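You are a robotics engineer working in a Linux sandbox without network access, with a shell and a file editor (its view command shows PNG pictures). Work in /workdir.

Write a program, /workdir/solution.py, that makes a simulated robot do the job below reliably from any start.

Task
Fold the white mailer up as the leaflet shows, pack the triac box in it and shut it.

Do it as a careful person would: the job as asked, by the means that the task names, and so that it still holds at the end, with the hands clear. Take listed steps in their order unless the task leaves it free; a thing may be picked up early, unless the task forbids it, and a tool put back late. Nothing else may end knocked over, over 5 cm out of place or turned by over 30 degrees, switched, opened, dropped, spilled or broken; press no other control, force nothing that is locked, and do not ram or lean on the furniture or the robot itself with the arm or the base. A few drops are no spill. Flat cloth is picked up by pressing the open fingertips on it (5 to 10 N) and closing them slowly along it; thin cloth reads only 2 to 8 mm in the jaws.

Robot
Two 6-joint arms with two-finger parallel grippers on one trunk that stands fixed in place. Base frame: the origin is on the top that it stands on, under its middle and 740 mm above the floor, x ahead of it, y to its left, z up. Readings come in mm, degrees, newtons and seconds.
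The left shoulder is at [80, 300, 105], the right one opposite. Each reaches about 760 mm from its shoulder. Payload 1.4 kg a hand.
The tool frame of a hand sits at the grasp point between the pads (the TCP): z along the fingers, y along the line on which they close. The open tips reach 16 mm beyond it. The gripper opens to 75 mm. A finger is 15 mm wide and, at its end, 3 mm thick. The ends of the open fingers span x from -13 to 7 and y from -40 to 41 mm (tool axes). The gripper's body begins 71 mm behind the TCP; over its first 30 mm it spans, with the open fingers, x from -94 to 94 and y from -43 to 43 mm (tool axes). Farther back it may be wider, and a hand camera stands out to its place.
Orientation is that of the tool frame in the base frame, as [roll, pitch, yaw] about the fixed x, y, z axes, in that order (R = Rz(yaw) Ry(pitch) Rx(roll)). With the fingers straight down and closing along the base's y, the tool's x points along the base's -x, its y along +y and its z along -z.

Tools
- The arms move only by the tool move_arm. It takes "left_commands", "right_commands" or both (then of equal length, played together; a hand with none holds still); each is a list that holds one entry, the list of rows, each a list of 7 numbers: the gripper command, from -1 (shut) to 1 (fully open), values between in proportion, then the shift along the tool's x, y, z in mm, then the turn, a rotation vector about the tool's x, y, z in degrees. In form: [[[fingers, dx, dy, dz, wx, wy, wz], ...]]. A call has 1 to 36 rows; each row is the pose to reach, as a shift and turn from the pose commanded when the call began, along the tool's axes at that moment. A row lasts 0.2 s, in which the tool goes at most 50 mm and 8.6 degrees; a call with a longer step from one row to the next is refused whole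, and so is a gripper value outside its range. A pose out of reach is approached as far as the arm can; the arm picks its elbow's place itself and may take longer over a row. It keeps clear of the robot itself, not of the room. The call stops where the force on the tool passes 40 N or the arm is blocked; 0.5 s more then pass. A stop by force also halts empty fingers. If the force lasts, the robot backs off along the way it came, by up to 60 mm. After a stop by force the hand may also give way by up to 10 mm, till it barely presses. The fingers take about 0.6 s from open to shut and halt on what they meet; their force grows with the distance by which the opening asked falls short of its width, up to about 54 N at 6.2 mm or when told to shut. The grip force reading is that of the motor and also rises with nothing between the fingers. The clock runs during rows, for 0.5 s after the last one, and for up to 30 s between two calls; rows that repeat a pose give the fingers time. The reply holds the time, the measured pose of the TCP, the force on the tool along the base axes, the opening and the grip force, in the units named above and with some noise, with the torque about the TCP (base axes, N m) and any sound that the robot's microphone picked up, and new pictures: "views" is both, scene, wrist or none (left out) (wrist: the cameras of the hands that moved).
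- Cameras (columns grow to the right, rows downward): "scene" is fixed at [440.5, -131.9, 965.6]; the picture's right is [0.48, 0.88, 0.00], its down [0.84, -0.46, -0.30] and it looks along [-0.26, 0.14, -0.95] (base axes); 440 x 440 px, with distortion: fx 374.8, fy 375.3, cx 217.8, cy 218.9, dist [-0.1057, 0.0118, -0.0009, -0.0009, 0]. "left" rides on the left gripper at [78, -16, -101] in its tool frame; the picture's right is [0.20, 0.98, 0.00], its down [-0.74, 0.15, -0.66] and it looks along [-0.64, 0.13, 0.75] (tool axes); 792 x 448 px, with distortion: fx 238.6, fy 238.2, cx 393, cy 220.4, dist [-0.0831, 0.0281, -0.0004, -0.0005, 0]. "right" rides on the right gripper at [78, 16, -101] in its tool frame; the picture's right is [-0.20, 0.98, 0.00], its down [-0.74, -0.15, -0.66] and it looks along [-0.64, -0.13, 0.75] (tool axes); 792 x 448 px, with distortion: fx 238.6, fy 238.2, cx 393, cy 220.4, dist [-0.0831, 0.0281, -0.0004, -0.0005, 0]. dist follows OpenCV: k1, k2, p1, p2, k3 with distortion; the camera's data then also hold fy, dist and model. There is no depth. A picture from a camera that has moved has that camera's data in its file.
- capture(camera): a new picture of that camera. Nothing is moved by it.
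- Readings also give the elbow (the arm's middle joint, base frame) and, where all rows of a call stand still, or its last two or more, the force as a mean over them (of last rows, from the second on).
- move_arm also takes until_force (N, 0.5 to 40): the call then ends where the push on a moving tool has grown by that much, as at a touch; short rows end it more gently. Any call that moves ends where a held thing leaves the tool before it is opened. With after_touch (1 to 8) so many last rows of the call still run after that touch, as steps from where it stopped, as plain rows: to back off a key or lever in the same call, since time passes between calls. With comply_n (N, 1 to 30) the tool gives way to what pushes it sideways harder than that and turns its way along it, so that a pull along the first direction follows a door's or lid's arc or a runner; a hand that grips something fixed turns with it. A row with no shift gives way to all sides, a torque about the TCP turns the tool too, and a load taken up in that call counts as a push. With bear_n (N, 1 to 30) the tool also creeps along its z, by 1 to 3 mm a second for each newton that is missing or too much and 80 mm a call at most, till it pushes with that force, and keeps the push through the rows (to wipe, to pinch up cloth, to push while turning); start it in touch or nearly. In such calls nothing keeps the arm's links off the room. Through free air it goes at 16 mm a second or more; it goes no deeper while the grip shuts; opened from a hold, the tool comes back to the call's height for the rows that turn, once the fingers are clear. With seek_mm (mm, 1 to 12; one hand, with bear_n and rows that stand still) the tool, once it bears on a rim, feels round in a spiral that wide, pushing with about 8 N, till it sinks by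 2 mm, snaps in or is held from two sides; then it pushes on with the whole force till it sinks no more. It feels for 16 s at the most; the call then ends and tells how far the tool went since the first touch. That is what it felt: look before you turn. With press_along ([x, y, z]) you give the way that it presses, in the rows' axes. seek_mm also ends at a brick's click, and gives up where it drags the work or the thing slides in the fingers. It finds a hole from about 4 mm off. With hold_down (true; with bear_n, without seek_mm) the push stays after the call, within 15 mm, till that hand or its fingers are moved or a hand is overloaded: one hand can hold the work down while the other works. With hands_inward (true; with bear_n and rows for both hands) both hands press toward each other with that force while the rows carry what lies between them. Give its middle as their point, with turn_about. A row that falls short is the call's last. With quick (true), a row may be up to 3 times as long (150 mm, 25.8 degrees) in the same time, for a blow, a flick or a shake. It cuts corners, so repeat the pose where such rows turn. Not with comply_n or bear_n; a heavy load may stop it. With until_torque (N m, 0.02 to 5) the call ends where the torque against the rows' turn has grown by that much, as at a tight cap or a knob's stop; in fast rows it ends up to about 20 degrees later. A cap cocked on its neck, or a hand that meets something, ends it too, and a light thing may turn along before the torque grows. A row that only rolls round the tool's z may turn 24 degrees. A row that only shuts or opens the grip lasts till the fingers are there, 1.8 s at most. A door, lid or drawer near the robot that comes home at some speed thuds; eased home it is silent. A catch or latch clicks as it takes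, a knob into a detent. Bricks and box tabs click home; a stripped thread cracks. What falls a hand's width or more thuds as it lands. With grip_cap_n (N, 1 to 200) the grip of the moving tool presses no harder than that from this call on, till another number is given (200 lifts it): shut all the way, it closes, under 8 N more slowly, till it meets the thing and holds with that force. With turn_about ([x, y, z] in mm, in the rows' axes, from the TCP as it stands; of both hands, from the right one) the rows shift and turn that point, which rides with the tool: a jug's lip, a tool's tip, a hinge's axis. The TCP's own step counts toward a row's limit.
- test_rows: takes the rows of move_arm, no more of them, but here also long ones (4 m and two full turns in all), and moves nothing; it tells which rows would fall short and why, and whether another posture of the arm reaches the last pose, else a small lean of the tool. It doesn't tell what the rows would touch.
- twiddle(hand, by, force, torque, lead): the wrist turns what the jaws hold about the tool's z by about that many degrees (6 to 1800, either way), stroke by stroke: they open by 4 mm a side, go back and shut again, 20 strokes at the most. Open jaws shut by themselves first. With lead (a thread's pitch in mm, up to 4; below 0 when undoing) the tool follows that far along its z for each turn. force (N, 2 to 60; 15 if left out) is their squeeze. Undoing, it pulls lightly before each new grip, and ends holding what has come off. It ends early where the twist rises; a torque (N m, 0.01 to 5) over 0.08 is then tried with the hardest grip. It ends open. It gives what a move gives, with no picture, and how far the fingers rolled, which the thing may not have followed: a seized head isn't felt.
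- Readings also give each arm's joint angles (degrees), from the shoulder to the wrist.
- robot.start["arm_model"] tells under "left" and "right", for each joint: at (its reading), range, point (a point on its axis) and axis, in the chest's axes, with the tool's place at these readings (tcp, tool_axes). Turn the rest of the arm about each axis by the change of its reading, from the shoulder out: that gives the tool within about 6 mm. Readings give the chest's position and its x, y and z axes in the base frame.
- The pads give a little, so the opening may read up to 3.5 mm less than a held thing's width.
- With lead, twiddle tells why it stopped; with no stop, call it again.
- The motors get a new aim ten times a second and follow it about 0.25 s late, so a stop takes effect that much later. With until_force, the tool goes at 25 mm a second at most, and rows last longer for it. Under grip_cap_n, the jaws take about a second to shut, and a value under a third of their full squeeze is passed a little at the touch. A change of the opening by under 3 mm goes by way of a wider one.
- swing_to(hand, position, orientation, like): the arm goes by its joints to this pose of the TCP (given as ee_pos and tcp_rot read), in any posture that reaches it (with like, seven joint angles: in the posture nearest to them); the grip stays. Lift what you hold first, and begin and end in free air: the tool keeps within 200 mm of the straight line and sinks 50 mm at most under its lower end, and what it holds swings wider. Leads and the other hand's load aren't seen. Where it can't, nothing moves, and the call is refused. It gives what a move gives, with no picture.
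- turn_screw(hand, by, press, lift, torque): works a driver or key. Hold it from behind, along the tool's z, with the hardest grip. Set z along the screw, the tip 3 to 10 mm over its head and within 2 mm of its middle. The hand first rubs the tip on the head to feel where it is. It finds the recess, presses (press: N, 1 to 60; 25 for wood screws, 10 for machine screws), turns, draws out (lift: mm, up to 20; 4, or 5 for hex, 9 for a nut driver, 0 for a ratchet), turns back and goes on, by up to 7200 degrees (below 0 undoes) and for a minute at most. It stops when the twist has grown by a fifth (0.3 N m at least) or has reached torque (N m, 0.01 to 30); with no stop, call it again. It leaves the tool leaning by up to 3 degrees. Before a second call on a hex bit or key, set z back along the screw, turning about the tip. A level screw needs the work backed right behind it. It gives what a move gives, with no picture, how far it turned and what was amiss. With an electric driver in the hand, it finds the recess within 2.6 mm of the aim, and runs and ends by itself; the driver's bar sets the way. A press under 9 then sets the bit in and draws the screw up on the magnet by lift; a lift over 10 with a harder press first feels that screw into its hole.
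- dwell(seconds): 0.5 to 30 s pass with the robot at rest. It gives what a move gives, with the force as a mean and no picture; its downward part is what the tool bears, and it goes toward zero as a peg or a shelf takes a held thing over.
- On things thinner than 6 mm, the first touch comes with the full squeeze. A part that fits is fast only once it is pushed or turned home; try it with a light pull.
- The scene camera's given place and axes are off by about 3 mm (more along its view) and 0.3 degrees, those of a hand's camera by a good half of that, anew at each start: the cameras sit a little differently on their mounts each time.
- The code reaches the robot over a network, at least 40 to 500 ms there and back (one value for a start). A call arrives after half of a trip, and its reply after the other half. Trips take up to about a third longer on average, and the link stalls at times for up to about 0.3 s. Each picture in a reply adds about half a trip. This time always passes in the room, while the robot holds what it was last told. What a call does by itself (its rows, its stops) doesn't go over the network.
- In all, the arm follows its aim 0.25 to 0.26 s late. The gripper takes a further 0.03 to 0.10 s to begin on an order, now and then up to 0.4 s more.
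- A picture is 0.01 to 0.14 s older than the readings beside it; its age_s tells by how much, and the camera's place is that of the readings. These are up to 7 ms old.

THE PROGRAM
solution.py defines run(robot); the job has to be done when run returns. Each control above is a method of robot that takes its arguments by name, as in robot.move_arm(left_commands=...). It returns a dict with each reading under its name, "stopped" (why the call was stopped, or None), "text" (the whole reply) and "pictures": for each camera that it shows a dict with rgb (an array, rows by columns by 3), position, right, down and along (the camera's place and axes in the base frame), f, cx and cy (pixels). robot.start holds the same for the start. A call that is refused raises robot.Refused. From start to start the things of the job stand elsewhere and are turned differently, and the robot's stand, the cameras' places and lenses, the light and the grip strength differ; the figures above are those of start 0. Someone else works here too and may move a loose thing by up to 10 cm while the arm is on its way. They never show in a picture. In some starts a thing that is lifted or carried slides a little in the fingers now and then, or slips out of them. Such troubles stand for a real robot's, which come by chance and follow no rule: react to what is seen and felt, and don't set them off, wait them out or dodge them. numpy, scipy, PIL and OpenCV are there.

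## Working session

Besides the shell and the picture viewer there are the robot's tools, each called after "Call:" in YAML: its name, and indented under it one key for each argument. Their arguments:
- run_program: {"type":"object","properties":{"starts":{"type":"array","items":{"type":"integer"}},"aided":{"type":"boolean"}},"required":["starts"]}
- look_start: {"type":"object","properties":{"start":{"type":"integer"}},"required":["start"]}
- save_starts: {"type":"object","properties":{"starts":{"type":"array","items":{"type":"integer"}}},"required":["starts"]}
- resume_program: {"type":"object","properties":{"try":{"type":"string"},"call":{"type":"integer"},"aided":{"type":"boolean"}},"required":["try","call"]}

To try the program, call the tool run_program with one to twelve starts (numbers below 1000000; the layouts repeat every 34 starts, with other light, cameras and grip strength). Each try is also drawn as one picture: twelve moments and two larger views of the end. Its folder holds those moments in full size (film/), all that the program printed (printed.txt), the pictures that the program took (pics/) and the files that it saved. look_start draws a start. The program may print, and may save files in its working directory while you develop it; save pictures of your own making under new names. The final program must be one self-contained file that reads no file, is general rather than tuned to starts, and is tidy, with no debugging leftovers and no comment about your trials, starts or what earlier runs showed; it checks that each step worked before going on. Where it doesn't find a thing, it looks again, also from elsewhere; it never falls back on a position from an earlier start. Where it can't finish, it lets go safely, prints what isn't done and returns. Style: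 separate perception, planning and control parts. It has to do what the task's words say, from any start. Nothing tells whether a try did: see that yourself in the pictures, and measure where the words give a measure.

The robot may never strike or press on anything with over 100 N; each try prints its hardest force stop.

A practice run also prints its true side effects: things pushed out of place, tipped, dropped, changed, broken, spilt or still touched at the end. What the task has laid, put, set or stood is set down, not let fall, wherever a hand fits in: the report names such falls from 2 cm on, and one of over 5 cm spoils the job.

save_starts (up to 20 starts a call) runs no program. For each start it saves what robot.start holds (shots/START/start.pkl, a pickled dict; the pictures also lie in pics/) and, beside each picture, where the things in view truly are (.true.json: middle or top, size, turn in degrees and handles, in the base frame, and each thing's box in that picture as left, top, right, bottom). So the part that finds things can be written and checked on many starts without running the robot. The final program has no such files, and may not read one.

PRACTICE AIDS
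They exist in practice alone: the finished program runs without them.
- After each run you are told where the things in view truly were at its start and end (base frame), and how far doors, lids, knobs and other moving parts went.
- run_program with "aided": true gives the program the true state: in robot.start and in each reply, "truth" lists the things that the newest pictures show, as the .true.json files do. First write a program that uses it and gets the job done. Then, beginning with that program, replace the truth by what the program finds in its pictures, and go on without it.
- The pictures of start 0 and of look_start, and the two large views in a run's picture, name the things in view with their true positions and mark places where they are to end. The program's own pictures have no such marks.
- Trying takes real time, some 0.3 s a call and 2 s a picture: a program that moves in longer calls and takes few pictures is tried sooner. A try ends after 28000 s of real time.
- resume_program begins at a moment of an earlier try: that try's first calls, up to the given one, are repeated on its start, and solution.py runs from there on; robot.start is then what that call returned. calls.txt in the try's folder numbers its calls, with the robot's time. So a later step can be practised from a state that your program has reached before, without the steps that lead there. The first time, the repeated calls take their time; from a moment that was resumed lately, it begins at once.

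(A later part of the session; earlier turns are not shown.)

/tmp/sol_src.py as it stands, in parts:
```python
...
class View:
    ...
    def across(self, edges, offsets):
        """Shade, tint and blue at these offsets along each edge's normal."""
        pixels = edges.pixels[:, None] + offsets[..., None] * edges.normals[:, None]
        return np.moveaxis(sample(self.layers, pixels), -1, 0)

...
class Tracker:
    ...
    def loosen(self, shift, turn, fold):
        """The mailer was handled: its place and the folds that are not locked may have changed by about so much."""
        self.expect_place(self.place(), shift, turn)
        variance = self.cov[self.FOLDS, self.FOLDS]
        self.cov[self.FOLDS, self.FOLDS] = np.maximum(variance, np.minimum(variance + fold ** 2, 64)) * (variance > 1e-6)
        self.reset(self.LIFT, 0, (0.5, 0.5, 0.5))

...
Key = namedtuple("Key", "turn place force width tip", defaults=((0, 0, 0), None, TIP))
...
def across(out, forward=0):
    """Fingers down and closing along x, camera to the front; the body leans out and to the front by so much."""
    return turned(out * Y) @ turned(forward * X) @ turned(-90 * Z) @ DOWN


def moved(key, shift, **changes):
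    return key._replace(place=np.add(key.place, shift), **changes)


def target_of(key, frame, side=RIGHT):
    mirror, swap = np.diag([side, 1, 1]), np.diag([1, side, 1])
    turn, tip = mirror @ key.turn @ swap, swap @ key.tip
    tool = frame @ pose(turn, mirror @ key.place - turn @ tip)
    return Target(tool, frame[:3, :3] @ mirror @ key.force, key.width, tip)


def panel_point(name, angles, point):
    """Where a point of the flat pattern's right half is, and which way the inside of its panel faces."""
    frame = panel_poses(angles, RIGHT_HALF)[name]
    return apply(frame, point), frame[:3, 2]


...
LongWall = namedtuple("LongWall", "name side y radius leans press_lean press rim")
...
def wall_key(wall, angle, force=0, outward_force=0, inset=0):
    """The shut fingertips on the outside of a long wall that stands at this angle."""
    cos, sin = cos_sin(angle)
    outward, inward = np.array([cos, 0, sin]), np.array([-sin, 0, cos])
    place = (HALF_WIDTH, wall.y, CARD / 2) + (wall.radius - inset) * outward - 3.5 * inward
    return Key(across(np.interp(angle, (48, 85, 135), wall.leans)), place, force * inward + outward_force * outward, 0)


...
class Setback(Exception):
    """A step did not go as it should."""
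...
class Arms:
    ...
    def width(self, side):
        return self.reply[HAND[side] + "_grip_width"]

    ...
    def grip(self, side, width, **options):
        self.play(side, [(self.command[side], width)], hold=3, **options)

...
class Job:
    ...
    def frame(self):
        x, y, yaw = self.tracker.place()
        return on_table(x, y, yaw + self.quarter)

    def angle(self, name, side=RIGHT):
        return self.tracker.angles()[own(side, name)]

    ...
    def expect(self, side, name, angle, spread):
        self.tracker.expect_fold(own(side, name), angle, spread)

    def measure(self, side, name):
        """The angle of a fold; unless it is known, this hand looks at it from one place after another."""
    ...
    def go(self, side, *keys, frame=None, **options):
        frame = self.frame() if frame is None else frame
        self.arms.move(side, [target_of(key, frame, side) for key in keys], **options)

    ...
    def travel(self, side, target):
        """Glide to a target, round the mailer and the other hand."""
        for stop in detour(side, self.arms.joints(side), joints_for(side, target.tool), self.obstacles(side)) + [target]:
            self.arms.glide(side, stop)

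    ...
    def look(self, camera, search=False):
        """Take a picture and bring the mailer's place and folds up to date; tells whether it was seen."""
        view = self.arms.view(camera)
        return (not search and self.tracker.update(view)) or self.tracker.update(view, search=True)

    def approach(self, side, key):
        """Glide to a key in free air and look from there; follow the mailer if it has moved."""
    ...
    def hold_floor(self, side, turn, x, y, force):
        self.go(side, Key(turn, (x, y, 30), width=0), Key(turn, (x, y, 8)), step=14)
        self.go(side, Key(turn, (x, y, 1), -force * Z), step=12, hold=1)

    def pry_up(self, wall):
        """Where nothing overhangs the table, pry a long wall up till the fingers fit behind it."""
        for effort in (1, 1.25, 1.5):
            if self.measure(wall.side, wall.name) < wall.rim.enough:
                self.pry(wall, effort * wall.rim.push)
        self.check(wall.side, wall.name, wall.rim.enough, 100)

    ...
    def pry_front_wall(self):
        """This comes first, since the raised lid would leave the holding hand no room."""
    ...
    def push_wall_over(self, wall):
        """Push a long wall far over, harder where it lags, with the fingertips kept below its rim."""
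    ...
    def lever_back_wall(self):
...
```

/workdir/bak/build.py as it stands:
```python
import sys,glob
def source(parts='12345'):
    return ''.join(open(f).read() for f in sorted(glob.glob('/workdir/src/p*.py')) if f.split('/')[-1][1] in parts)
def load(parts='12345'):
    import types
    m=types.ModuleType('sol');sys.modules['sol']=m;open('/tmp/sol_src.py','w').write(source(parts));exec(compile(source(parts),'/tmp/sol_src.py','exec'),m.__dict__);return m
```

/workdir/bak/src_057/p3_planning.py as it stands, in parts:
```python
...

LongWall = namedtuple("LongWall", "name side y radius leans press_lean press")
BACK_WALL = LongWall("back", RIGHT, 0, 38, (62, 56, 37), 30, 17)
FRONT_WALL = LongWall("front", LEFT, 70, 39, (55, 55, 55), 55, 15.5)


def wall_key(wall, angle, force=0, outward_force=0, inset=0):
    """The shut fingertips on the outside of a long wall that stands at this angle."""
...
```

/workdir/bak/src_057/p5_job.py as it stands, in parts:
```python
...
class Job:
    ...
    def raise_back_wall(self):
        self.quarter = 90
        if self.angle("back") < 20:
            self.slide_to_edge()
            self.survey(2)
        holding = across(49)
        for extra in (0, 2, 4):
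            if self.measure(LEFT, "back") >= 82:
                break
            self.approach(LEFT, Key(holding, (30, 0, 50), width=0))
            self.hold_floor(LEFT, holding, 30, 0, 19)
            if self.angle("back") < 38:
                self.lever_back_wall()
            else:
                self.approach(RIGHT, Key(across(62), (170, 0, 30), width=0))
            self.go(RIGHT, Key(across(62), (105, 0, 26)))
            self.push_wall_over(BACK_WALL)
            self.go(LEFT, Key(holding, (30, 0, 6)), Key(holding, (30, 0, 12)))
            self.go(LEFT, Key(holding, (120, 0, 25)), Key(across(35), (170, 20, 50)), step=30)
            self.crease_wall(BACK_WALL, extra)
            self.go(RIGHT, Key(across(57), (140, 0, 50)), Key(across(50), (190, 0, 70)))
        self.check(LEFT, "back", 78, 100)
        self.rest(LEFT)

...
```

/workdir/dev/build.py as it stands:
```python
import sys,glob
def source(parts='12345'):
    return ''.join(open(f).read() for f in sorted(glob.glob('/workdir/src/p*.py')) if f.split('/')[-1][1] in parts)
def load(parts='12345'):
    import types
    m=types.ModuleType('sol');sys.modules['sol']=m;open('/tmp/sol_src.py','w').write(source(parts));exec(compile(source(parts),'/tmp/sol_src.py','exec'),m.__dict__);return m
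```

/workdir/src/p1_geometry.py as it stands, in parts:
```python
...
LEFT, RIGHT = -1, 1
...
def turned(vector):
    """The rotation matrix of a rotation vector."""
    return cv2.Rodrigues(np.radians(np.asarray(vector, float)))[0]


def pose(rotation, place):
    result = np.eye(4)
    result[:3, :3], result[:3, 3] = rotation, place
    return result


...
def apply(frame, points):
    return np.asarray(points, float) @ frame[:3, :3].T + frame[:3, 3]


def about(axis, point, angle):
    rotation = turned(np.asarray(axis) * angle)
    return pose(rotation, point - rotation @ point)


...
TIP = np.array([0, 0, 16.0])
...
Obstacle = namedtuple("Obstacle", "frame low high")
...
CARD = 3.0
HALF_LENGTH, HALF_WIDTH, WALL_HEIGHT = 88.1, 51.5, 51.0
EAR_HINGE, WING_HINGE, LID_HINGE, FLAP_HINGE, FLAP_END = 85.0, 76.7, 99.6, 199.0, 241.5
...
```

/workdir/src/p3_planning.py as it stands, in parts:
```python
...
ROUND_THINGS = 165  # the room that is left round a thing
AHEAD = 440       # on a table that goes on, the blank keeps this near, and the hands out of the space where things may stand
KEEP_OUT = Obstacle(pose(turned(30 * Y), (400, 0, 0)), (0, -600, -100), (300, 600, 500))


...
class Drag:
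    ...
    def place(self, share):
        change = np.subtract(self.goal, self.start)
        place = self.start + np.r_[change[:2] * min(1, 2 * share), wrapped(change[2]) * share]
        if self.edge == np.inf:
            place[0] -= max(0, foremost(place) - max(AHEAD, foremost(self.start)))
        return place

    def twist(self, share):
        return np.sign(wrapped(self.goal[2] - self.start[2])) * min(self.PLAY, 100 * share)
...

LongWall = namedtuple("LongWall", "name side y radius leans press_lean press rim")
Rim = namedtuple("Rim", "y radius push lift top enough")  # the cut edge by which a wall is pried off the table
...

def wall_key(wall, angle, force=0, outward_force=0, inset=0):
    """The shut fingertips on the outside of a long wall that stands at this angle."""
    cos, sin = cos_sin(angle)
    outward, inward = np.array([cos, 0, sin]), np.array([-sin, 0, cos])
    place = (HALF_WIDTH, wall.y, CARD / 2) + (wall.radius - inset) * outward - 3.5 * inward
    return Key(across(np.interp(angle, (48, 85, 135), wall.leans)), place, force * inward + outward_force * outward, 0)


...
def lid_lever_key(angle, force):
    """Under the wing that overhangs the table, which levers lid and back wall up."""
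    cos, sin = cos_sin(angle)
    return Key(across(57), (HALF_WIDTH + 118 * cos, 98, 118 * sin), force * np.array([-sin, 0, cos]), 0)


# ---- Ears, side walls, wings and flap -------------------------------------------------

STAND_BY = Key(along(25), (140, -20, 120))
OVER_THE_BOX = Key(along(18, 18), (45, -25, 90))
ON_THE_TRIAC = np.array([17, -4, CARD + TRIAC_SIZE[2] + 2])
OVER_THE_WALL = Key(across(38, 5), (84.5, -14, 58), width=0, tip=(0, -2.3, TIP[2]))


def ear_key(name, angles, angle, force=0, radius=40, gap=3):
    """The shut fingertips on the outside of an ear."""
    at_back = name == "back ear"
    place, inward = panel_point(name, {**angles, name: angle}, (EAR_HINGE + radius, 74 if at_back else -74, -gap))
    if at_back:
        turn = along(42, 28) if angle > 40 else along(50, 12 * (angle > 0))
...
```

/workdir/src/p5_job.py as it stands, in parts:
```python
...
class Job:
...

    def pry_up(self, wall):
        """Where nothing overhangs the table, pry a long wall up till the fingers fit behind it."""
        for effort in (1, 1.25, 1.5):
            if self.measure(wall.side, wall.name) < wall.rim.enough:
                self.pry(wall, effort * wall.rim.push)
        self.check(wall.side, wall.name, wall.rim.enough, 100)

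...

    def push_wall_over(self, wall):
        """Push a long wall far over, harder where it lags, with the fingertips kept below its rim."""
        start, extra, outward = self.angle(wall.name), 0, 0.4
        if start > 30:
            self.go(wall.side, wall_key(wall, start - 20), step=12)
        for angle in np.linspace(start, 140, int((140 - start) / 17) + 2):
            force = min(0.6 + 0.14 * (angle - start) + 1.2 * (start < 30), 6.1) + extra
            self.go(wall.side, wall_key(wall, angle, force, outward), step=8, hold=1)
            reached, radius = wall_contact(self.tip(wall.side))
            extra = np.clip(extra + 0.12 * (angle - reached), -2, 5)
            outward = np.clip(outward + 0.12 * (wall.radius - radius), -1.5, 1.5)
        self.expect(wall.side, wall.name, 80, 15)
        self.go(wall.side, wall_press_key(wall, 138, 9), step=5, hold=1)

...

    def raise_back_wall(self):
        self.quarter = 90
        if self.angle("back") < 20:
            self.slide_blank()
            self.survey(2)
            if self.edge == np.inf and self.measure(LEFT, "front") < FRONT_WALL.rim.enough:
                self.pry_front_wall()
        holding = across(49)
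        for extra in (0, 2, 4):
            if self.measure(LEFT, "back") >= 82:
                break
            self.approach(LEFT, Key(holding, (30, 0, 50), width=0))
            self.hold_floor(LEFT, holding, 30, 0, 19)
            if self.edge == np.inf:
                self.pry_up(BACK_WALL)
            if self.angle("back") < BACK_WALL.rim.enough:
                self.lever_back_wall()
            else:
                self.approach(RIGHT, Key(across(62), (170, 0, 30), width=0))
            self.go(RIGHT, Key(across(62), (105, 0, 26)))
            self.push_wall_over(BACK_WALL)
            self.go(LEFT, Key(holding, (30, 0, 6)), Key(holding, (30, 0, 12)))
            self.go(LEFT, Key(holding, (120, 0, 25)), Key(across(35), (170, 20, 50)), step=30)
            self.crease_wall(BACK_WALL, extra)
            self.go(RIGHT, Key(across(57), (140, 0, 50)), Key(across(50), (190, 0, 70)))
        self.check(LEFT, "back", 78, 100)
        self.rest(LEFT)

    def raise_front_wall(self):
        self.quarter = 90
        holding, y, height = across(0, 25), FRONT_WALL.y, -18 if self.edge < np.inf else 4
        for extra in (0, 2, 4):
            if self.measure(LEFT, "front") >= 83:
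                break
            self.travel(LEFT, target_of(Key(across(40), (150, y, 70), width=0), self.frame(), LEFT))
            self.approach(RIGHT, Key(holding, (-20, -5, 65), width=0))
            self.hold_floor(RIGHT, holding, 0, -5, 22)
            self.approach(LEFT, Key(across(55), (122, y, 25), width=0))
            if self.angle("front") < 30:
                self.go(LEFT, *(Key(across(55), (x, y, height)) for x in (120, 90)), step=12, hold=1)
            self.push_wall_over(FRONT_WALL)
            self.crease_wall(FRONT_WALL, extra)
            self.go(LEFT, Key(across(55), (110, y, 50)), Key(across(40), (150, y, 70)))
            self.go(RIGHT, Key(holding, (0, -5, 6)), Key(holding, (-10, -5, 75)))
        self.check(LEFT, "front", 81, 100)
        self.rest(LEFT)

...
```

```bash
cd /workdir && cat mkexp && cat dev/exp_w.py && ls dev && sed -n 195,288p src/p1_geometry.py
```

```text
#!/usr/bin/env python
import sys; sys.path.insert(0,'/workdir/dev'); import build
open('/workdir/solution.py','w').write(build.source()+'''

def run(robot):
    import sys; sys.path.insert(0,'/workdir/dev'); import harness,%s as E
    class S:
        def __getattr__(s,k): return globals()[k]
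        def __setattr__(s,k,v): globals()[k]=v
    E.install(S(),%s)
    harness.run(S(),robot,tries=1,stop=4,verbose=(4,))
'''%(sys.argv[1],sys.argv[2]))
import numpy as np
def install(g,variants):
    def key(angle,push,lift,gap,lean,width):
        swing=g.about(-g.Y,(g.HALF_WIDTH,0,1.5),angle);out=swing[:3,0]
        return g.Key(g.across(lean),g.apply(swing,(241.5,35,.5))+gap*out,lift*swing[:3,2]-push*out,width,(0,-width/2,16) if width else (0,2.3,16))
    def pry_up(self,wall):
        side=1;log=self.log;t=lambda:self.st['truth']
        for p1,p2,a,l0,w in variants:
            K=lambda a,p=0,l=0,gap=0,lean=l0:key(a,p,l,gap,lean,w)
            self.approach(side,g.moved(K(0,gap=12),25*g.Z))
            self.go(side,g.moved(K(0,gap=12),6*g.Z),K(0,0,-2,12),step=8,hold=1)
            self.go(side,K(0,2,-2),K(0,p1,-2),step=5,hold=1)
            p=self.tip(side,K(0).tip)-K(0).place;s='V %s at %s:'%((p1,p2,a,l0,w),p.round(0))
            for lean,push in ((l0,p1),(20,p1),(35,p2),(48,p2),(58,p2),(58,p2+3)):
                k=K(a,push,.5,lean=lean);self.go(side,k,step=5,turn=5,hold=1);e=self.tip(side,k.tip)-k.place
                s+=' %d:%.0f(%.0f)'%(lean,e[0],t()['back']+t()['lid'])
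                if e[0]<-7: break
            s+=' UNDER' if e[0]<-7 and t()['back']+t()['lid']>2 else ' over' if e[0]<-7 else ' stuck'
            self.go(side,K(a,gap=15,lean=lean),K(10,gap=15),hold=2);log(s)
        raise g.Setback('done')
    g.Job.pry_up=pry_up;g.Job.pry_front_wall=lambda self:None
__pycache__
base.py
build.py
c_triac.py
cal_008_start0_left.pkl
cal_008_start0_right.pkl
cal_008_start33_left.pkl
cal_008_start33_right.pkl
calib1.py
calib2.py
calls.py
dry.py
dry2.py
ed.py
env.py
env_S.pkl
exp_pry.py
exp_w.py
geo.py
harness.py
hist.py
key.py
kin.py
lay.py
model.py
mosaic.py
mot.py
pics.py
portrait.py
rect.py
rig.py
rp.py
show.py
snaps.py
sol_lid_aided.py
st0.py
st1.py
st2.py
st3.py
st4.py
st5.py
t_ahead.py
t_drag.py
t_lean.py
t_pry.py
t_room.py
t_scene.py
t_side.py
t_track.py
t_triac.py
t_triac2.py
t_wall.py
track.py
    """Points all over the hand and the wrist."""
    rings = 32 * np.array([arm.axes[3], np.cross(arm.axes[3], arm.axes[4])])
    wrist = np.linspace(arm.points[4], arm.motor, 3)[1:, None] + np.r_[rings, -rings]
    return np.r_[apply(arm.tool, HAND_POINTS[side]), wrist.reshape(-1, 3)]


# ---- The mailer -----------------------------------------------------------------------
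# Its frame lies under the middle of its floor, with x along the length and y toward the lid.

CARD = 3.0
HALF_LENGTH, HALF_WIDTH, WALL_HEIGHT = 88.1, 51.5, 51.0
EAR_HINGE, WING_HINGE, LID_HINGE, FLAP_HINGE, FLAP_END = 85.0, 76.7, 99.6, 199.0, 241.5
SLOT = 81.75
LOCKED_SIDE = (89.5, 82, 98)  # outer wall, wall top and inner wall with the tab in its slot
TRIAC_SIZE = (100.0, 52.0, 28.0)

Panel = namedtuple("Panel", "parent hinge axis outline")


def panel(parent, hinge, axis, outline):
    return Panel(parent, np.array([*hinge, CARD / 2]), np.asarray(axis, float), np.array(outline, float))


def both_halves(points):
    return points + [(-x, y) for x, y in reversed(points)]


EAR = np.array([(85, 54.5), (129.5, 54.5), (132.5, 57.5), (132.5, 81.5), (108, 96.6), (85, 97.2)])
MIDDLE_PANELS = {
    "floor": panel(None, (0, 0), X, both_halves([(HALF_LENGTH, -HALF_WIDTH), (HALF_LENGTH, HALF_WIDTH)])),
    "front": panel("floor", (0, -HALF_WIDTH), -X,
                   both_halves([(3.4, -89.5), (8.9, -93.5), (11, -100), (85, -100), (85, -HALF_WIDTH)])),
    "back": panel("floor", (0, HALF_WIDTH), X, both_halves([(85, HALF_WIDTH), (85, LID_HINGE)])),
    "lid": panel("back", (0, LID_HINGE), X, both_halves([(WING_HINGE, LID_HINGE), (WING_HINGE, FLAP_HINGE)])),
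    "flap": panel("lid", (0, FLAP_HINGE), X,
                  both_halves([(72.5, FLAP_HINGE), (72.5, 223), (70, 232), (64, 239), (55, FLAP_END)])),
}
SIDE_PANELS = {
    "front ear": panel("front", (EAR_HINGE, 0), -Y, EAR * (1, -1)),
    "back ear": panel("back", (EAR_HINGE, 0), -Y, EAR),
    "outer wall": panel("floor", (HALF_LENGTH, 0), -Y,
                        [(HALF_LENGTH, -52.8), (136.2, -52.8), (136.2, 52.8), (HALF_LENGTH, 52.8)]),
    "wall top": panel("outer wall", (136.2, 0), -Y, [(136.2, -48), (143.2, -48), (143.2, 48), (136.2, 48)]),
    "inner wall": panel("wall top", (143.2, 0), -Y, [(143.2, -48), (189.5, -45.5), (189.5, 45.5), (143.2, 48)]),
    "wing": panel("lid", (WING_HINGE, 0), -Y,
                  [(WING_HINGE, 102.5), (82, 103), (90, 106.7), (97.5, 112.6), (104.3, 120.5), (110.3, 130.3),
                   (116.3, 144), (116.3, 178.5), (WING_HINGE, 193.3)]),
}
RIGHT_HALF = {**MIDDLE_PANELS, **SIDE_PANELS}


def own(side, name):
    """The full name of a panel on this side."""
    return f"{HAND[side]} {name}" if name in SIDE_PANELS else name


PANELS = {own(side, name): Panel(own(side, p.parent), p.hinge * (side, 1, 1), p.axis * (1, side, 1),
                                 p.outline * (side, 1))
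          for side in SIDES for name, p in RIGHT_HALF.items()}
NAMES = list(PANELS)
HINGES = NAMES[1:]


def panel_poses(angles, panels=PANELS):
    """The pose of each panel in the mailer's frame, for the given angles of its hinges."""
    poses = {}
    for name, p in panels.items():
        poses[name] = poses[p.parent] @ about(p.axis, p.hinge, angles.get(name, 0)) if p.parent else np.eye(4)
    return poses


def rides_on(name, hinge):
    return name is not None and (name == hinge or rides_on(PANELS[name].parent, hinge))


def rim_samples(spacing=4):
    """Points round all panels: (panel's number, point, direction, outward normal, whether the card is cut)."""
    samples = []
    for number, p in enumerate(PANELS.values()):
        for start, end in zip(p.outline, np.roll(p.outline, -1, 0)):
            count = max(1, round(np.linalg.norm(end - start) / spacing))
            points = start + np.outer((np.arange(count) + 0.5) / count, end - start)
            along = unit(end - start)
            outward = np.array([along[1], -along[0]])
            if inside(p.outline, points + 0.2 * outward).all():
                outward = -outward
            joined = np.any([inside(other.outline, points + 0.3 * outward) for other in PANELS.values()], 0)
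            samples += [(number, (*point, 0), (*along, 0), (*outward, 0), not hinge)
                        for point, hinge in zip(points, joined)]
    return [np.array(column) for column in zip(*samples)]


RIM = rim_samples()
RIDES = np.array([[rides_on(name, hinge) for hinge in HINGES] for name in NAMES])
```

```bash
cd /workdir && mkdir -p bak/src_063 && cp src/*.py bak/src_063/ && cat dev/ed.py && cat dev/dry2.py && sed -n 75,135p src/p3_planning.py
```

```text
P1,P2,P3,P4,P5=['/workdir/src/'+f for f in ('p1_geometry.py','p2_perception.py','p3_planning.py','p4_control.py','p5_job.py')]
def sub(f,a,b,n=1):
    s=open(f).read(); assert s.count(a)>=1,(f,a); assert n==0 or s.count(a)==n,(f,a,s.count(a)); open(f,'w').write(s.replace(a,b))
def cut(f,a,b,new):
    s=open(f).read();assert s.count(a)==1,(a,s.count(a));i=s.index(a);j=s.index(b,i) if b else len(s);open(f,'w').write(s[:i]+new+s[j:])
import time,sys,os,json,pickle,inspect,re; sys.path.insert(0,'/workdir/dev')
import build; S=build.load(); from sol import *
import geo,harness,base
EDGE={n:345 for n in range(34)}
EDGE.update({n:295 for n in (4,9,11,12,18,21,25,26,28,30)});EDGE.update({n:390 for n in (3,5,13,22)})
EDGE[31]=np.inf
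WALL=[480,780,686,444,426,440,702,490,680,645,680,720,426,434,490,490,580,484,424,500,580,540,434,440,790,447,435,476,740,582,430,600,490,520]
class Dry:
    class Refused(Exception): pass
    def __init__(s,n):
        s.start=pickle.load(open(f'/workdir/shots/{n}/start.pkl','rb'));T={}
        for c in ('scene','left','right'): T.update({t['name']:t for t in json.load(open(f'/workdir/shots/{n}/pics/000_{c}.true.json'))['things']})
        s.truth=T;s.T={h:base.read(s.start,h) for h in HAND.values()};s.w={h:75 for h in s.T};s.n=0;s.rows=0
    def rep(s):
        r=dict(s.start);s.n+=1;r['text']='' if s.mute else 'heard: click'
        for h in s.T: r[h+'_ee_pos']=s.T[h][:3,3];r[h+'_tcp_rot']=Rotation.from_matrix(s.T[h][:3,:3]).as_euler('xyz',degrees=True);r[h+'_grip_width']=max(s.w[h],50 if s.cap==20 and s.job.angle('outer wall',1 if h=='right' else -1)%80<11 and s.step in(1,9) else 9 if s.mute and s.cap<21 else 4 if s.cap==15 else 2)
        return r
    cap=200;mute=False
    def move_arm(s,**k):
        s.cap=k.get('grip_cap_n',s.cap)
        for h in s.T:
            if h+'_commands' in k:
                rows=np.array(k[h+'_commands'][0]);T0=s.T[h];prev=np.eye(4);s.rows+=len(rows)
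                for i,r in enumerate(rows):
                    D=pose(turned(r[4:]),r[1:4]);assert np.linalg.norm(D[:3,3]-prev[:3,3])<50 and np.linalg.norm(turn_between(prev,D))<8.6;prev=D
                    s.T[h]=T0@D;s.w[h]=(r[0]+1)*37.5
                    if i%2==0 or i==len(rows)-1: s.check(h)
        return s.rep()
    def dwell(s,seconds): return s.rep()
    def check(s,h):
        st=[];f=sys._getframe(2)
        while f: st.append(f.f_code.co_name);f=f.f_back
        who=[f for f in st if f not in ('send','play','move','go','glide','grip','<lambda>','approach','travel','rest')][0];side=1 if h=='right' else -1
        if 'glide' in st: who='~'+who
        T=s.true[h]=s.T[h] if 'glide' in st or not s.force else s.goal
        tr=s.job.tracker;out=[]
        q=joints_for(side,s.T[h]);mm=np.minimum(q-JOINT_LOW,JOINT_HIGH-q)
        if mm.min()<5: out.append(('J%d'%(mm.argmin()+1),mm.min()))
        arm=posture(side,joints_for(side,T));C=apply(T,cloud(side,round(s.w[h]/10)*10));tip=apply(invert(T),C)[:,2]>-8
        y=max(C[:,1].max(),arm.points[3:5,1].max()+40,arm.points[2,1]+np.interp(joints_for(side,s.T[h])[2],(121,149),(55,45)),motor(arm)[:,1].max())
        if y>s.wall: out.append(('wall',s.wall-y))
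        x=min((C[:,0]+.25*C[:,2]).min(),arm.points[2,0]+60)
        if x<-75: out.append(('leaflet',x+75))
        if s.edge==np.inf:
            for tag,TT in (('',T),('c',s.T[h])):
                P=np.r_[apply(TT,cloud(side,round(s.w[h]/10)*10)),motor(posture(side,joints_for(side,TT)))];u=P@[.97,-.242,0]-443;v=abs(P@[.242,.97,0]-92)-210
                d=np.maximum((-u+.73*P[:,2])/1.24,v).min()
                if d<25: out.append((tag+'LEAF',d))
        on=C[(C[:,0]<s.edge+5)&~tip]
        if len(on) and on[:,2].min()<8: out.append(('table',on[:,2].min()))
        for tag,TT,To in (('',T,s.true),('c',s.T[h],s.T))[:1+s.force]:
            cam=apply(TT,[85,16*side,-110.]);d=np.linalg.norm(cam-[70,-300*side,np.clip(cam[2],0,130)])
            if d<100: out.append((tag+'cam',d))
            CC=apply(TT,cloud(side,round(s.w[h]/10)*10));d=geo.POSTT.query(CC,distance_upper_bound=25)[0].min()
            if d<(12 if tag else 20): out.append((tag+'post',d))
            o=HAND[-side];d=tree(-side,round(s.w[o]/10)*10).query(apply(invert(To[o]),CC),distance_upper_bound=25)[0].min()
            if d<20: out.append((tag+'hands',d))
            A,B=posture(side,joints_for(side,TT)),posture(-side,joints_for(-side,To[o]));MA,MB=motor(A),motor(B)
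            d=min(tree(-side,round(s.w[o]/10)*10).query(apply(invert(To[o]),MA),distance_upper_bound=35)[0].min(),cKDTree(MB).query(np.r_[CC,MA],distance_upper_bound=35)[0].min())
            if d<25: out.append((tag+'motor',d))
            d=geo.POSTT.query(MA,distance_upper_bound=25)[0].min()
            if d<20: out.append((tag+'mpost',d))
            if MA[:,2].min()<20: out.append(('mtable',MA[:,2].min()))
        if 'glide' in st or who in FREE and not s.force:
            PP=panel_poses(tr.angles());M=tr.mailer();L=apply(invert(M),np.r_[C,motor(arm)]);L=L[(abs(L[:,0])<200)&(abs(L[:,1])<250)&(L[:,2]<210)]
            for n in NAMES if len(L) else ():
                d=geo.panel_dist(harness.NAME[n].replace('M','base'),PP[n],L)
                if d<(7 if 'glide' in st else 3): out.append((harness.NAME[n],d))
        if s.job.triac is not None and s.step<9 and who not in('pick_triac','park_triac','grip_triac'):
            d=np.linalg.norm(np.maximum(abs(apply(invert(on_table(*s.job.triac)),C))-[50,26,28],0),axis=1).min()
            if d<8: out.append(('triac',d))
        for k,v in out:
            k=(s.step,who,h[0]+'.'+k)
            if k not in s.found or v<s.found[k][0]: s.found[k]=(v,'%s %d'%(k[2],v)+('@'+harness.ints(s.job.tip(side,TIP,T)) if WHERE else ''))
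from functools import lru_cache
from scipy.spatial import cKDTree
WHERE=os.environ.get('W')
@lru_cache(None)
def cloud(side,w): return np.concatenate([geo.surf(V,6 if n=='tip' else 12) for n,V in geo.hand_parts(HAND[side],w)[0]])
@lru_cache(None)
def tree(side,w): return cKDTree(cloud(side,w))
MOT=geo.surf(geo.cyl([0,0,0],[0,0,100],31),10)
def motor(a):
    z=unit(a.motor-a.points[4]);return MOT@np.array([a.axes[3],np.cross(z,a.axes[3]),z])+a.points[4]
FREE=('raise_front_wall','let_go','put_triac_in')
def dry(n,steps=range(14),edge=None):
    rb=Dry(n);job=rb.job=Job(rb);tr=job.tracker;rb.found={};rb.true=dict(rb.T);rb.force=False;m=rb.truth['white mailer'];b=rb.truth.get('triac box')
    rb.wall=WALL[n]-10;rb.edge=edge or EDGE[n]
    job.locate=lambda:None;tr.mean[:3]=[*m['centre'][:2],m['yaw']];S.sag=lambda side,q:0*q
    job.look=lambda *a,**k:True;ex=tr.expect_fold;tr.expect_fold=lambda n,a,s:ex(n,{86:88,80:88}.get(a,a),min(s,1))
    def fe():
        list(job.tour(LEFT,table_spots((280,400),(-120,220)),1))
        job.rest(LEFT);return edge or EDGE[n]
    job.find_edge=fe;S.table_goes_on=lambda *a:n==31;job.arms.view=lambda c:None;tr.eye=lambda v:None
    def see(*a):
        if job.triac is None: job.triac=np.array([*b['centre'][:2],b['yaw']],float)
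        return True
    job.see_triac=see;job.tip=lambda side,tip=TIP,T=None:apply(invert(job.frame())@(rb.goal if T is None else T),np.multiply(tip,(1,side,1)))*(side,1,1)
    dt=S.detour0=getattr(S,'detour0',S.detour);rb.cpu=0
    def dlog(side,a,b,o):
        t=time.time();r=dt(side,a,b,o)
        dt_=time.time()-t;rb.cpu+=dt_;q=[a]+[joints_for(side,x.tool) for x in r]+[b];k=max(glide_risk(side,u,v,o) for u,v in zip(q,q[1:]))
        if k>0.01 or dt_>3: rb.found[(rb.step,"RISK",rb.n)]=(0,'%s%.0f %.0fs '%('.RL'[side],k,dt_)+harness.ints(job.tip(side,TIP,posture(side,a).tool))+'>'+harness.ints(job.tip(side,TIP,posture(side,b).tool)))
        if r and 0: rb.found[(rb.step,"via",rb.n)]=(0,"%d %.1fs"%(len(r),time.time()-t))
        return r
    S.detour=dlog
    mv=job.arms.move;last={-1:False,1:False}
    def move(side,ts,**k):
        for t in ts:
            rb.force=bool(np.any(t.force)) or last[side];last[side]=bool(np.any(t.force));rb.goal=t.tool;mv(side,[t],**k)
        rb.force=False
    job.arms.move=move
    for i,(name,f) in enumerate(job.steps()):
        if i>max(steps): break
        rb.step=i
        if i not in steps: rb.check=lambda h:None
        elif 'check' in rb.__dict__: del rb.check;rb.true=dict(rb.T)
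        rb.mute=bool(os.environ.get('SCEN')) and i in (6,8)
        if rb.mute:
            job.hold_for(i-7);job.expect_side(i-7,(51,55,65),(1,1,1));job.expect_side=lambda s,a,b:Job.expect_side(job,s,LOCKED_SIDE if a[0]==70 else a,b)
        try: f()
        except Setback as e: rb.found[(i,'SETBACK','')]=(0,str(e));break
    print(n,'calls',rb.n,'rows',rb.rows,'cpu',int(rb.cpu),'; '.join('%d %s %s'%(k[0],k[1][:10],v[1]) for k,v in rb.found.items()),flush=True)
if __name__=='__main__':
    for n in eval(sys.argv[1]): dry(n,eval(sys.argv[2]) if len(sys.argv)>2 else range(14),int(os.environ.get('EDGE',0)))
    points = apply(target.tool, finger_points(target.width or TRIAC_SIZE[1])) * (1, -side, 1)
    return 2 * np.linalg.norm(points - np.clip(points, *BASE_ZONE), axis=1).min()


def room_along(side, targets, sideways=SIDEWAYS):
    return min(min(room_for(side, joints_for(side, target.tool), sideways), room_at_foot(side, target))
               for target in targets)


def arm_obstacles(side, joints):
    arm = posture(side, joints)
    wrist = pose(np.c_[arm.axes[3], np.cross(arm.axes[4], arm.axes[3]), arm.axes[4]], (arm.points[4] + arm.motor) / 2)
    return [Obstacle(arm.tool, *box) for box in HAND_BOXES] + [Obstacle(wrist, (-32, -32, -50), (32, 32, 50))]


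def clearance(side, joints, obstacles):
    points, gaps = outer_points(side, posture(side, joints)), []
    for frame, low, high in obstacles:
        local = apply(invert(frame), points)
        gaps.append(np.linalg.norm(local - np.clip(local, low, high), axis=1).min())
    return min(gaps)


def glide_risk(side, start, end, obstacles):
    """By how much the way by the joints between two postures has less room than is wanted.

    Where an end has less itself, that will do near it, but the way has to lead away from the things.
    """
    def margins(joints):
        height = outer_points(side, posture(side, joints))[:, 2].min()
        return np.array([clearance(side, joints, obstacles), height, room_for(side, joints, np.inf), room_for(side, joints)])

    length = np.linalg.norm((end - start) * JOINT_LEVERS)
    growth = np.array([0.12 * length, 0, 0, 0])
    at_start, at_end, risk = margins(start) - 5, margins(end) - 5, 0
    for share in sorted(np.linspace(0, 1, int(length / 35) + 3)[1:-1], key=lambda share: abs(share - 0.5)):
        wanted = np.min([(22, 45, 15, 15), at_start + share * growth, at_end + (1 - share) * growth], 0)
        risk = max(risk, *(wanted - margins(start + share * (end - start))))
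        if risk > 15:
            return 50
    return risk


def detour(side, start, end, obstacles):
    """The targets to pass on a glide between two postures, on a free way or else the one with the most room."""
    if not glide_risk(side, start, end, obstacles):
        return []
    backed = [joints_for(side, posture(side, joints).tool @ pose(np.eye(3), -way * Z))
              for joints in (start, end) for way in (40, 90, 150)]
    stops = [joints for joints in backed if room_for(side, joints) > 15]
    stops += [joints for joints in view_postures(side)[0] if clearance(side, joints, obstacles) > 30]
    nodes = np.array([start, end] + stops)
    cost = (((nodes[:, None] - nodes) * JOINT_LEVERS) ** 2).sum(2) + 125 ** 2
    risks = {}

    def risk(*leg):
        if leg not in risks:
            risks[leg] = glide_risk(side, *nodes[list(leg)], obstacles)
            cost[leg] += 1e5 * risks[leg]
        return risks[leg]
```

```bash
cd /workdir && cat dev/harness.py && cat o
```

```text
"""Dev only: logs, records and checkpoints round the solution's classes."""
import sys,os,glob,pickle,time,inspect,traceback
import numpy as np
NAME={'floor':'M','front':'F','back':'B','lid':'L','flap':'T'}
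for s in ('left','right'):
    for n,k in (('front ear','fe'),('back ear','be'),('outer wall','o'),('wall top','t'),('inner wall','i'),('wing','w')): NAME[s+' '+n]=s[0]+k
TRUE={'front':'front wall','back':'back wall','flap':'tuck flap','left wing':'left lid wing','right wing':'right lid wing'}
def truth_of(r,old=None):
    T={t['name']:t for t in r.get('truth',[])};out=dict(old or {});out['fresh']=set()
    for n in NAME:
        t=T.get('white mailer '+TRUE.get(n,n))
        if t: out[n]=t['now'];out['fresh'].add(n)
    m=T.get('white mailer')
    if m:
        A=[(0,0)];B=[m['centre'][:2]] if m['size'][2]<5 else [];A=A[:len(B)]
        for k,p in (('front wall',(0,-51.5)),('back wall',(0,51.5)),('left outer wall',(-88.1,0)),('right outer wall',(88.1,0))):
            if 'white mailer '+k in T: A.append(p);B.append(T['white mailer '+k]['pivot'][:2])
        if not A: A=[(0,0)];B=[m['centre'][:2]]
        A=np.array(A,float);B=np.array(B,float);a=A-A.mean(0);b=B-B.mean(0);y0=np.radians(m['yaw'])
        y=np.arctan2((a[:,0]*b[:,1]-a[:,1]*b[:,0]).sum()+1e4*np.sin(y0),(a*b).sum()+1e4*np.cos(y0));c,s=np.cos(y),np.sin(y)
        out['place']=np.r_[B.mean(0)-np.array([[c,-s],[s,c]])@A.mean(0),np.degrees(y)];out['tilt']=m['tilt'];out['fresh'].add('place')
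    if 'triac box' in T: out['triac']=T['triac box'];out['fresh'].add('triac')
    return out
def signature(r): return [r['clock'],*r['left_ee_pos'],*r['right_ee_pos']]
def ints(v): return ','.join(str(int(round(x))) for x in v)
def keep_fit(S):
    T=S.Tracker
    if not hasattr(T,'plain_alignment'):
        T.plain_alignment=T.best_alignment
        def f(self,view):
            r=T.plain_alignment(self,view);self.fit=r[2];return r
        T.best_alignment=f
def install(S,robot,resume=None,stop=None,verbose=range(20),quiet=()):
    out=open('out.txt','w',buffering=1);st=dict(n=0,truth={},ops=[],step='',seen={},depth=0,pics=0)
    def say(*a): print(*a,file=out)
    S.print=say;keep_fit(S)
    class R:
        Refused=robot.Refused;start=robot.start
        def __getattr__(s,k):
            def f(**kw):
                r=getattr(robot,k)(**kw);st['n']+=1;st['truth']=truth_of(r,st['truth']);st['sig']=signature(r) if 'left_ee_pos' in r else st.get('sig')
                open('replies.txt','a').write('#%d %s %s %s\n'%(st['n'],st['step'],k,r.get('text','')))
                for l in r.get('text','').split('\n'):
                    if 'out of reach' in l or l.startswith('heard') or l.startswith('stopped') or 'leant' in l: say('  !#%d'%st['n'],l.replace('approached as far as the arm can','')[:150])
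                return r
            return f
    job=S.Job(R());first=0;st['truth']=truth_of(robot.start)
    if not resume and robot.start['clock']>1:
        best=None
        for f in glob.glob('/workdir/runs/*/ck??.pkl'):
            d=pickle.load(open(f,'rb'))
            if 'sig' in d:
                e=np.abs(np.subtract(d['sig'],signature(robot.start))).sum()
                if best is None or e<best[0]: best=e,f
        say('resumed',best[1].split('/')[-2],round(best[0],1));resume=best[1]
    if resume:
        f=resume if isinstance(resume,str) else glob.glob('/workdir/runs/%03d_*%s'%(resume[0],resume[2] if len(resume)>2 else ''))[0]+'/ck%02d.pkl'%resume[1]
        d=pickle.load(open(f,'rb'));first=int(f[-6:-4])
        job.tracker.__dict__.update(d['tracker']);job.arms.__dict__.update(d['arms']);job.__dict__.update(d['job']);st['n']=d['n'];st['truth']=truth_of(robot.start,d['truth'])
    tr=job.tracker;ops=st['ops'];ops.append(('state',pickle.dumps({k:v for k,v in tr.__dict__.items() if k!='fit'})))
    def changes():
        t=st['truth'];s=''
        for n,k in NAME.items():
            if n in t and abs(t[n]-st['seen'].get(n,0))>1.5: s+=' %s%d'%(k,round(t[n]));st['seen'][n]=t[n]
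        if 'place' in t and (abs(t['place']-st['seen'].get('place',0)).max()>2.5 or t['tilt']>3): s+=' @%s t%d'%(ints(t['place']),t['tilt']);st['seen']['place']=t['place']
        return s
    def wrap_op(name):
        f=getattr(S.Tracker,name)
        def g(self,*a,**k):
            def rel():
                v=a[0];return S.apply(S.invert(self.mailer())@S.posture(v.camera,v.joints+self.joint_error(v.camera)).tool,S.TIP) if name=='update' and v.camera else 0
            st['depth']+=1;r0=name=='update' and rel()
            try: r=f(self,*a,**k)
            finally: st['depth']-=1
            if st['depth']: return r
            if name=='view':
                ops.append((name,(a[0],{k:v for k,v in a[1].items() if k!='rgb'},*a[2:]),st['n'],dict(st['truth']),st['step']))
                import cv2;os.makedirs('views',exist_ok=True);cv2.imwrite('views/%03d.png'%st['n'],a[1]['rgb'][:,:,::-1])
            elif name=='update':
                ops.append((name,k.get('search',False),r));t=st['truth'];fit=getattr(self,"fit",(0,0,0));self.fit=(0,0,0)
                s=' #%d %s%s %s %d/%d/%d'%(st['n'],'SRL'[a[0].camera],'?' if k.get('search') else '','ok' if r else 'NO',fit[0],100*fit[1],100*fit[2])
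                if a[0].camera and r: s+=' d%d'%np.linalg.norm(rel()-r0)
                if 'place' in t['fresh']: e=self.place()-t['place'];e[2]=S.wrapped(e[2]);s+=' e'+ints(e)
                elif 'place' not in t:
                    s+=' @'+ints(self.place())
                    for n,v in self.angles().items():
                        if abs(v-st['seen'].get(n,0))>3: s+=' %s%d'%(NAME[n],round(v));st['seen'][n]=v
                s+=''.join(' %s%+d'%(NAME[n],round(v-t[n]))+'?'*int(self.spreads()[n]>10) for n,v in self.angles().items() if n in t['fresh'] and abs(v-t[n])>5)
                if not (quiet and st['step'] in quiet) or not r: say(s,'|'+changes())
            else: ops.append((name,a,k))
            return r
        setattr(tr,name,g.__get__(tr))
    for n in ('expect_fold','expect_place','loosen','follow_arm','view','update'): wrap_op(n)
    move=job.arms.move
    def logged(side,targets,**k):
        try: move(side,targets,**k)
        finally:
            if st['step'] in verbose and targets:
                t=targets[-1];m=np.array([side,1,1]);Fi=S.invert(job.frame());p=S.apply(Fi@job.arms.tool(side),t.tip);r=job.arms.reply
                who=[f.function for f in inspect.stack()[1:4] if f.function not in ('go','<lambda>')][0]
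                say('   %s#%d %s %s e%s F%s w%d'%(who[:9],st['n'],'.RL'[side],ints(p*m),ints((p-S.apply(Fi@t.tool,t.tip))*m),ints(m*(Fi[:3,:3]@r[S.HAND[side]+'_force'])),job.arms.width(side))+changes())
    job.arms.move=logged
    see=job.see_triac
    def see_logged(cam,guess,reach,*a):
        ops.append(('triac',guess,reach));r=see(cam,guess,reach,*a);t=st['truth'].get('triac')
        say(' #%d triac'%st['n'],'SRL'[cam],r and ints(job.triac),t and ints([*t['centre'],t['yaw']]));return r
    job.see_triac=see_logged
    fe=job.find_edge
    def fe_logged():
        e=fe();say(' edge',e);return e
    job.find_edge=fe_logged
    steps=job.steps();attempt=job.attempt
    def att(name,step):
        i=[n for n,_ in steps].index(name)
        if i<first: return True
        st['step']=i
        pickle.dump(dict(sig=st.get('sig') or signature(robot.start),n=st['n'],truth=st['truth'],tracker={k:v for k,v in tr.__dict__.items() if not callable(v) and k!='fit'},arms={k:v for k,v in job.arms.__dict__.items() if k in('command','opening','adrift')},
                         job={k:v for k,v in job.__dict__.items() if k not in('tracker','arms','st') and not callable(v)}),open('ck%02d.pkl'%i,'wb'))
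        pickle.dump(ops,open('ops.pkl','wb'))
        if stop is not None and i>stop: return False
        say('%d %s #%d %s'%(i,name,st['n'],time.strftime('%H:%M')),changes())
        return attempt(name,step)
    job.attempt=att;job.log=say;job.st=st
    return job
def run(S,robot,tries=None,**k):
    job=install(S,robot,**k)
    if tries: job.TRIES=tries
    try: job.run()
    except Exception: job.log(traceback.format_exc()[-900:])
    finally:
        pickle.dump(job.st['ops'],open('ops.pkl','wb'));t=job.st['truth'];job.log('end #%d'%job.st['n'],time.strftime('%H:%M'),'err',*[ints(10*job.tracker.mean[job.tracker.OFFSET[s]]) for s in (-1,1)])
#!/usr/bin/env python
"""o [run] [suffix] [steps in full, e.g. 3,4 | last] [steps with looks]"""
import sys,glob,re,time
a=sys.argv[1:]+['']*4
run=int(a[0]) if a[0].strip('-') else max(int(d.split('/')[-1].split('_')[0]) for d in glob.glob('/workdir/runs/*_*'))
print(time.strftime('%H:%M'))
for d in sorted(glob.glob('/workdir/runs/%03d_*%s'%(run,a[1].strip('-')))):
    print('==',d.split('/')[-1]);L=open(d+'/out.txt').read().split('\n');step=-1
    last=max([int(l.split()[0]) for l in L if re.match(r'\d+ ',l)] or [0])
    full=[last] if a[2]=='last' else [int(x) for x in a[2].split(',') if x.strip('-')];looks=full+[int(x) for x in a[3].split(',') if x]
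    line=''
    for l in L:
        if re.match(r'\d+ ',l):
            step=int(l.split()[0]);m=re.match(r'\d+ .* (#\d+) (\d\d:\d\d)(.*)',l)
            if line: print(line)
            line='%d%s%s'%(step,m[1],m[3]);state={}
            if step in looks: print(line);line=''
            continue
        if l.startswith('   '):
            if step in full: print(re.sub(r'^ +(\w{4})\w*',r' \1',l))
            elif step>=0:
                ch=re.search(r' w\d+( .*)',l)
                if ch and step not in looks:
                    for t in re.findall(r' (@\S+ t\d+|[A-Za-z]+-?\d+)',ch[1]):
                        k=re.match(r'@|[A-Za-z]+',t)[0];line=re.sub(r' %s'%(r'@\S+ t\d+' if k=='@' else k+r'-?\d+(?= |$)'),'',line)+' '+t
        elif l.startswith(' #'):
            if step in looks: print(l.rstrip('| '))
            elif ' NO ' in l and step>0: line+=' NO'+l.split()[0]
            elif re.search(r' d(\d\d+)',l) and step>0: line+=' (%s%s)'%(l.split()[0],re.search(r' d\d+',l)[0])
            if step not in looks and '|' in l:
                for t in re.findall(r' (@\S+ t\d+|[A-Za-z]+-?\d+)',l.split('|')[1]):
                    k=re.match(r'@|[A-Za-z]+',t)[0];line=re.sub(r' %s'%(r'@\S+ t\d+' if k=='@' else k+r'-?\d+(?= |$)'),'',line)+' '+t
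        elif l.startswith('  !') and step not in looks: line+=' '+re.sub(r'\(1 is at the shoulder\)|hand ','',l.strip())[:70 if 'stopped' in l else 26]
        elif l.startswith(' edge'): line+=l
        elif l.strip():
            if line: print(line);line=''
            print(re.sub(r'(Not done: [^;]*).*',r'\1',l))
    if line: print(line)
    p=open(d+'/printed.txt').read() if glob.glob(d+'/printed.txt') else ''
    if 'Traceback' in p: print(p[-500:])
```

```bash
cd /workdir && export OMP_NUM_THREADS=1 && python - <<'E'
import sys; sys.path.insert(0,'dev'); from ed import *
cut(P3,'LongWall = namedtuple(','def wall_key(','''LongWall = namedtuple("LongWall", "name side y radius leans press_lean press")
BACK_WALL = LongWall("back", RIGHT, 0, 38, (62, 56, 37), 30, 17)
FRONT_WALL = LongWall("front", LEFT, 70, 39, (55, 55, 55), 55, 15.5)


''')
sub(P3,'''    return Key(across(57), (HALF_WIDTH + 118 * cos, 98, 118 * sin), force * np.array([-sin, 0, cos]), 0)
''','''    return Key(across(57), (HALF_WIDTH + 118 * cos, 98, 118 * sin), force * np.array([-sin, 0, cos]), 0)


def pry_key(angle, lean, push=0, lift=0, gap=0):
    """The pad of the outer finger at the tuck flap's end; it pushes toward the back wall's hinge and lifts round it."""
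    swing = about(-Y, (HALF_WIDTH, 0, CARD / 2), angle)
    place = apply(swing, (FLAP_END + gap, 35, 0))
    return Key(across(lean), place, swing[:3, :3] @ (-push, 0, lift), 60, (0, -30, TIP[2]))


def tipping_key(angles, depth, tilt=0):
    """The fingers so deep over the end of the standing tuck flap, with the mailer tipped back by so much."""
    x, y, z = panel_point("flap", angles, (0, FLAP_END - depth, CARD / 2))[0]
    lean = 90 - angles["back"] - angles["lid"] - angles["flap"]
    return Key(across(lean + tilt), apply(about(Y, (HALF_WIDTH, 0, 0), tilt), (y, -x, z)))
''')
sub(P3,'''AHEAD = 440       # on a table that goes on, the blank keeps this near, and the hands out of the space where things may stand
KEEP_OUT = Obstacle(pose(turned(30 * Y), (400, 0, 0)), (0, -600, -100), (300, 600, 500))
''','''AHEAD = 440       # on a table that goes on, the blank keeps this near
KEEP_OUT = Obstacle(pose(turned(30 * Y), (400, 0, 0)), (0, -600, -100), (300, 600, 500))  # things may stand there
''')
cut(P5,'    def pry_up(self, wall):','    def push_wall_over(','')
sub(P5,'''    def raise_back_wall(self):''','''    def pry_back_wall(self, push):
        """The upright finger lifts the flap's end a little by friction, then leans to wedge under it and levers it up."""
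        start = max(0, self.angle("back") - 2.5)
        down = 2 * (start < 2)
        before = pry_key(start, 8, gap=12)
        self.approach(RIGHT, moved(before, 25 * Z))
        self.go(RIGHT, moved(before, 6 * Z), moved(before, 0, force=-down * Z), step=8, hold=1)
        self.go(RIGHT, *(pry_key(start, 8, force, -down) for force in (2, push)), step=5, hold=1)
        self.expect(RIGHT, "back", 47, 25)
        for lean in (8, 20, 35, 48):
            self.go(RIGHT, pry_key(start + 7, lean, push, 0.6), step=5, turn=5, hold=1)
        self.go(RIGHT, *(pry_key(angle, 52, 2, 1.6, -10) for angle in np.linspace(start + 15, 100, 7)), step=10, hold=10)
        self.go(RIGHT, *(pry_key(angle, 52, gap=gap) for angle, gap in ((70, -10), (50, -5), (50, 25))))
        self.tracker.loosen(3, 2, 3)

    def start_back_wall(self):
        """Bend the back wall up till the fingers fit behind it: by a wing that overhangs the table, or else by prying."""
        if self.edge < np.inf:
            return self.lever_back_wall()
        for push in (6, 8, 10):
            self.pry_back_wall(push)
            if self.measure(RIGHT, "back") >= 30:
                return self.approach(RIGHT, Key(across(62), (170, 0, 30), width=0))
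        raise Setback("the lid cannot be pried up")

    def raise_back_wall(self):''')
sub(P5,'''            if self.edge == np.inf and self.measure(LEFT, "front") < FRONT_WALL.rim.enough:
                self.pry_front_wall()
''','')
sub(P5,'''            if self.edge == np.inf:
                self.pry_up(BACK_WALL)
            if self.angle("back") < BACK_WALL.rim.enough:
                self.lever_back_wall()
''','''            if self.angle("back") < 38:
                self.start_back_wall()
''')
cut(P5,'    def raise_front_wall(self):','            self.push_wall_over(FRONT_WALL)','''    def get_under_front_wall(self, height):
        self.go(LEFT, *(Key(across(55), (x, FRONT_WALL.y, height)) for x in (120, 90)), step=12, hold=1)

    def tip_onto_fingers(self):
        """Where nothing overhangs the table, tip the mailer back by its lid and lay the front wall on the left fingers."""
        self.approach(LEFT, Key(across(55), (122, FRONT_WALL.y, 25), width=0))
        self.approach(RIGHT, tipping_key(self.angles(RIGHT), -40)._replace(width=60))
        angles = self.angles(RIGHT)
        self.go(RIGHT, *(tipping_key(angles, depth) for depth in (-30, 20)), step=14, hold=1)
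        self.arms.grip(RIGHT, 0, grip_cap_n=200)
        if not 0.7 < self.arms.width(RIGHT) < 6:
            raise Setback("the tuck flap is not in the hand")
        self.go(RIGHT, *(tipping_key(angles, 20, tilt) for tilt in (8, 16, 24)), step=12, hold=1, carrying=True)
        self.get_under_front_wall(4)
        self.go(RIGHT, *(tipping_key(angles, 20, tilt) for tilt in (16, 8)), step=12, hold=1)
        self.arms.grip(RIGHT, 50)
        self.go(RIGHT, tipping_key(angles, -40, 6))

    def raise_front_wall(self):
        self.quarter = 90
        holding, y = across(0, 25), FRONT_WALL.y
        for extra in (0, 2, 4):
            if self.measure(LEFT, "front") >= 83:
                break
            self.travel(LEFT, target_of(Key(across(40), (150, y, 70), width=0), self.frame(), LEFT))
            if self.edge == np.inf and self.angle("front") < 15:
                self.tip_onto_fingers()
                self.travel(RIGHT, target_of(Key(holding, (-20, -5, 65), width=0), self.frame(), RIGHT))
                self.hold_floor(RIGHT, holding, 0, -5, 22)
                self.tracker.loosen(5, 3, 3)
                self.expect(LEFT, "front", 15, 8)
                self.look(RIGHT)
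            else:
                self.approach(RIGHT, Key(holding, (-20, -5, 65), width=0))
                self.hold_floor(RIGHT, holding, 0, -5, 22)
                self.approach(LEFT, Key(across(55), (122, y, 25), width=0))
                if self.angle("front") < 30:
                    self.get_under_front_wall(-18 if self.edge < np.inf else 4)
''')
E
W=1 python dev/dry2.py "[31]" "range(3,14)"; ./mk tries=1
```

```text
31 calls 684 rows 5894 cpu 43 3 raise_back l.cam 78@120,0,25; 4 ~tip_onto_ r.J4 -33@64,-3,225; 4 tip_onto_f r.J4 -32@60,-1,220; 4 get_under_ l.table 7@120,70,4; 4 RISK R4 5s 84,0,229>-20,-5,65; 4 ~raise_fro r.J4 -9@69,-1,228; 4 push_wall_ l.cmotor 7@24,70,29; 4 push_wall_ l.hands 13@24,70,29; 4 crease_wal l.hands 11@20,70,25; 4 crease_wal l.cmotor 10@22,70,28; 5 ~take r.motor 21@40,-53,76; 5 take r.motor 21@40,-53,67; 5 carry r.motor 24@-189,-63,34; 6 roll_side_ l.motor 15@82,-7,21; 6 roll_side_ l.cmotor 24@82,-7,21; 7 ~fold_ear r.cam 96@121,-104,55; 7 fold_ear r.cam 98@118,-109,29; 8 get_under_ r.LEAF 18@174,0,7; 8 get_under_ r.cLEAF 18@174,0,7; 8 roll_side_ r.motor 18@82,-7,21; 8 roll_side_ r.cmotor 18@80,-7,24; 9 grip_triac r.cam 82@380,-25,9; 9 put_triac_ r.cam 83@380,-25,18; 12 bend_flap r.hands 14@49,78,140
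```

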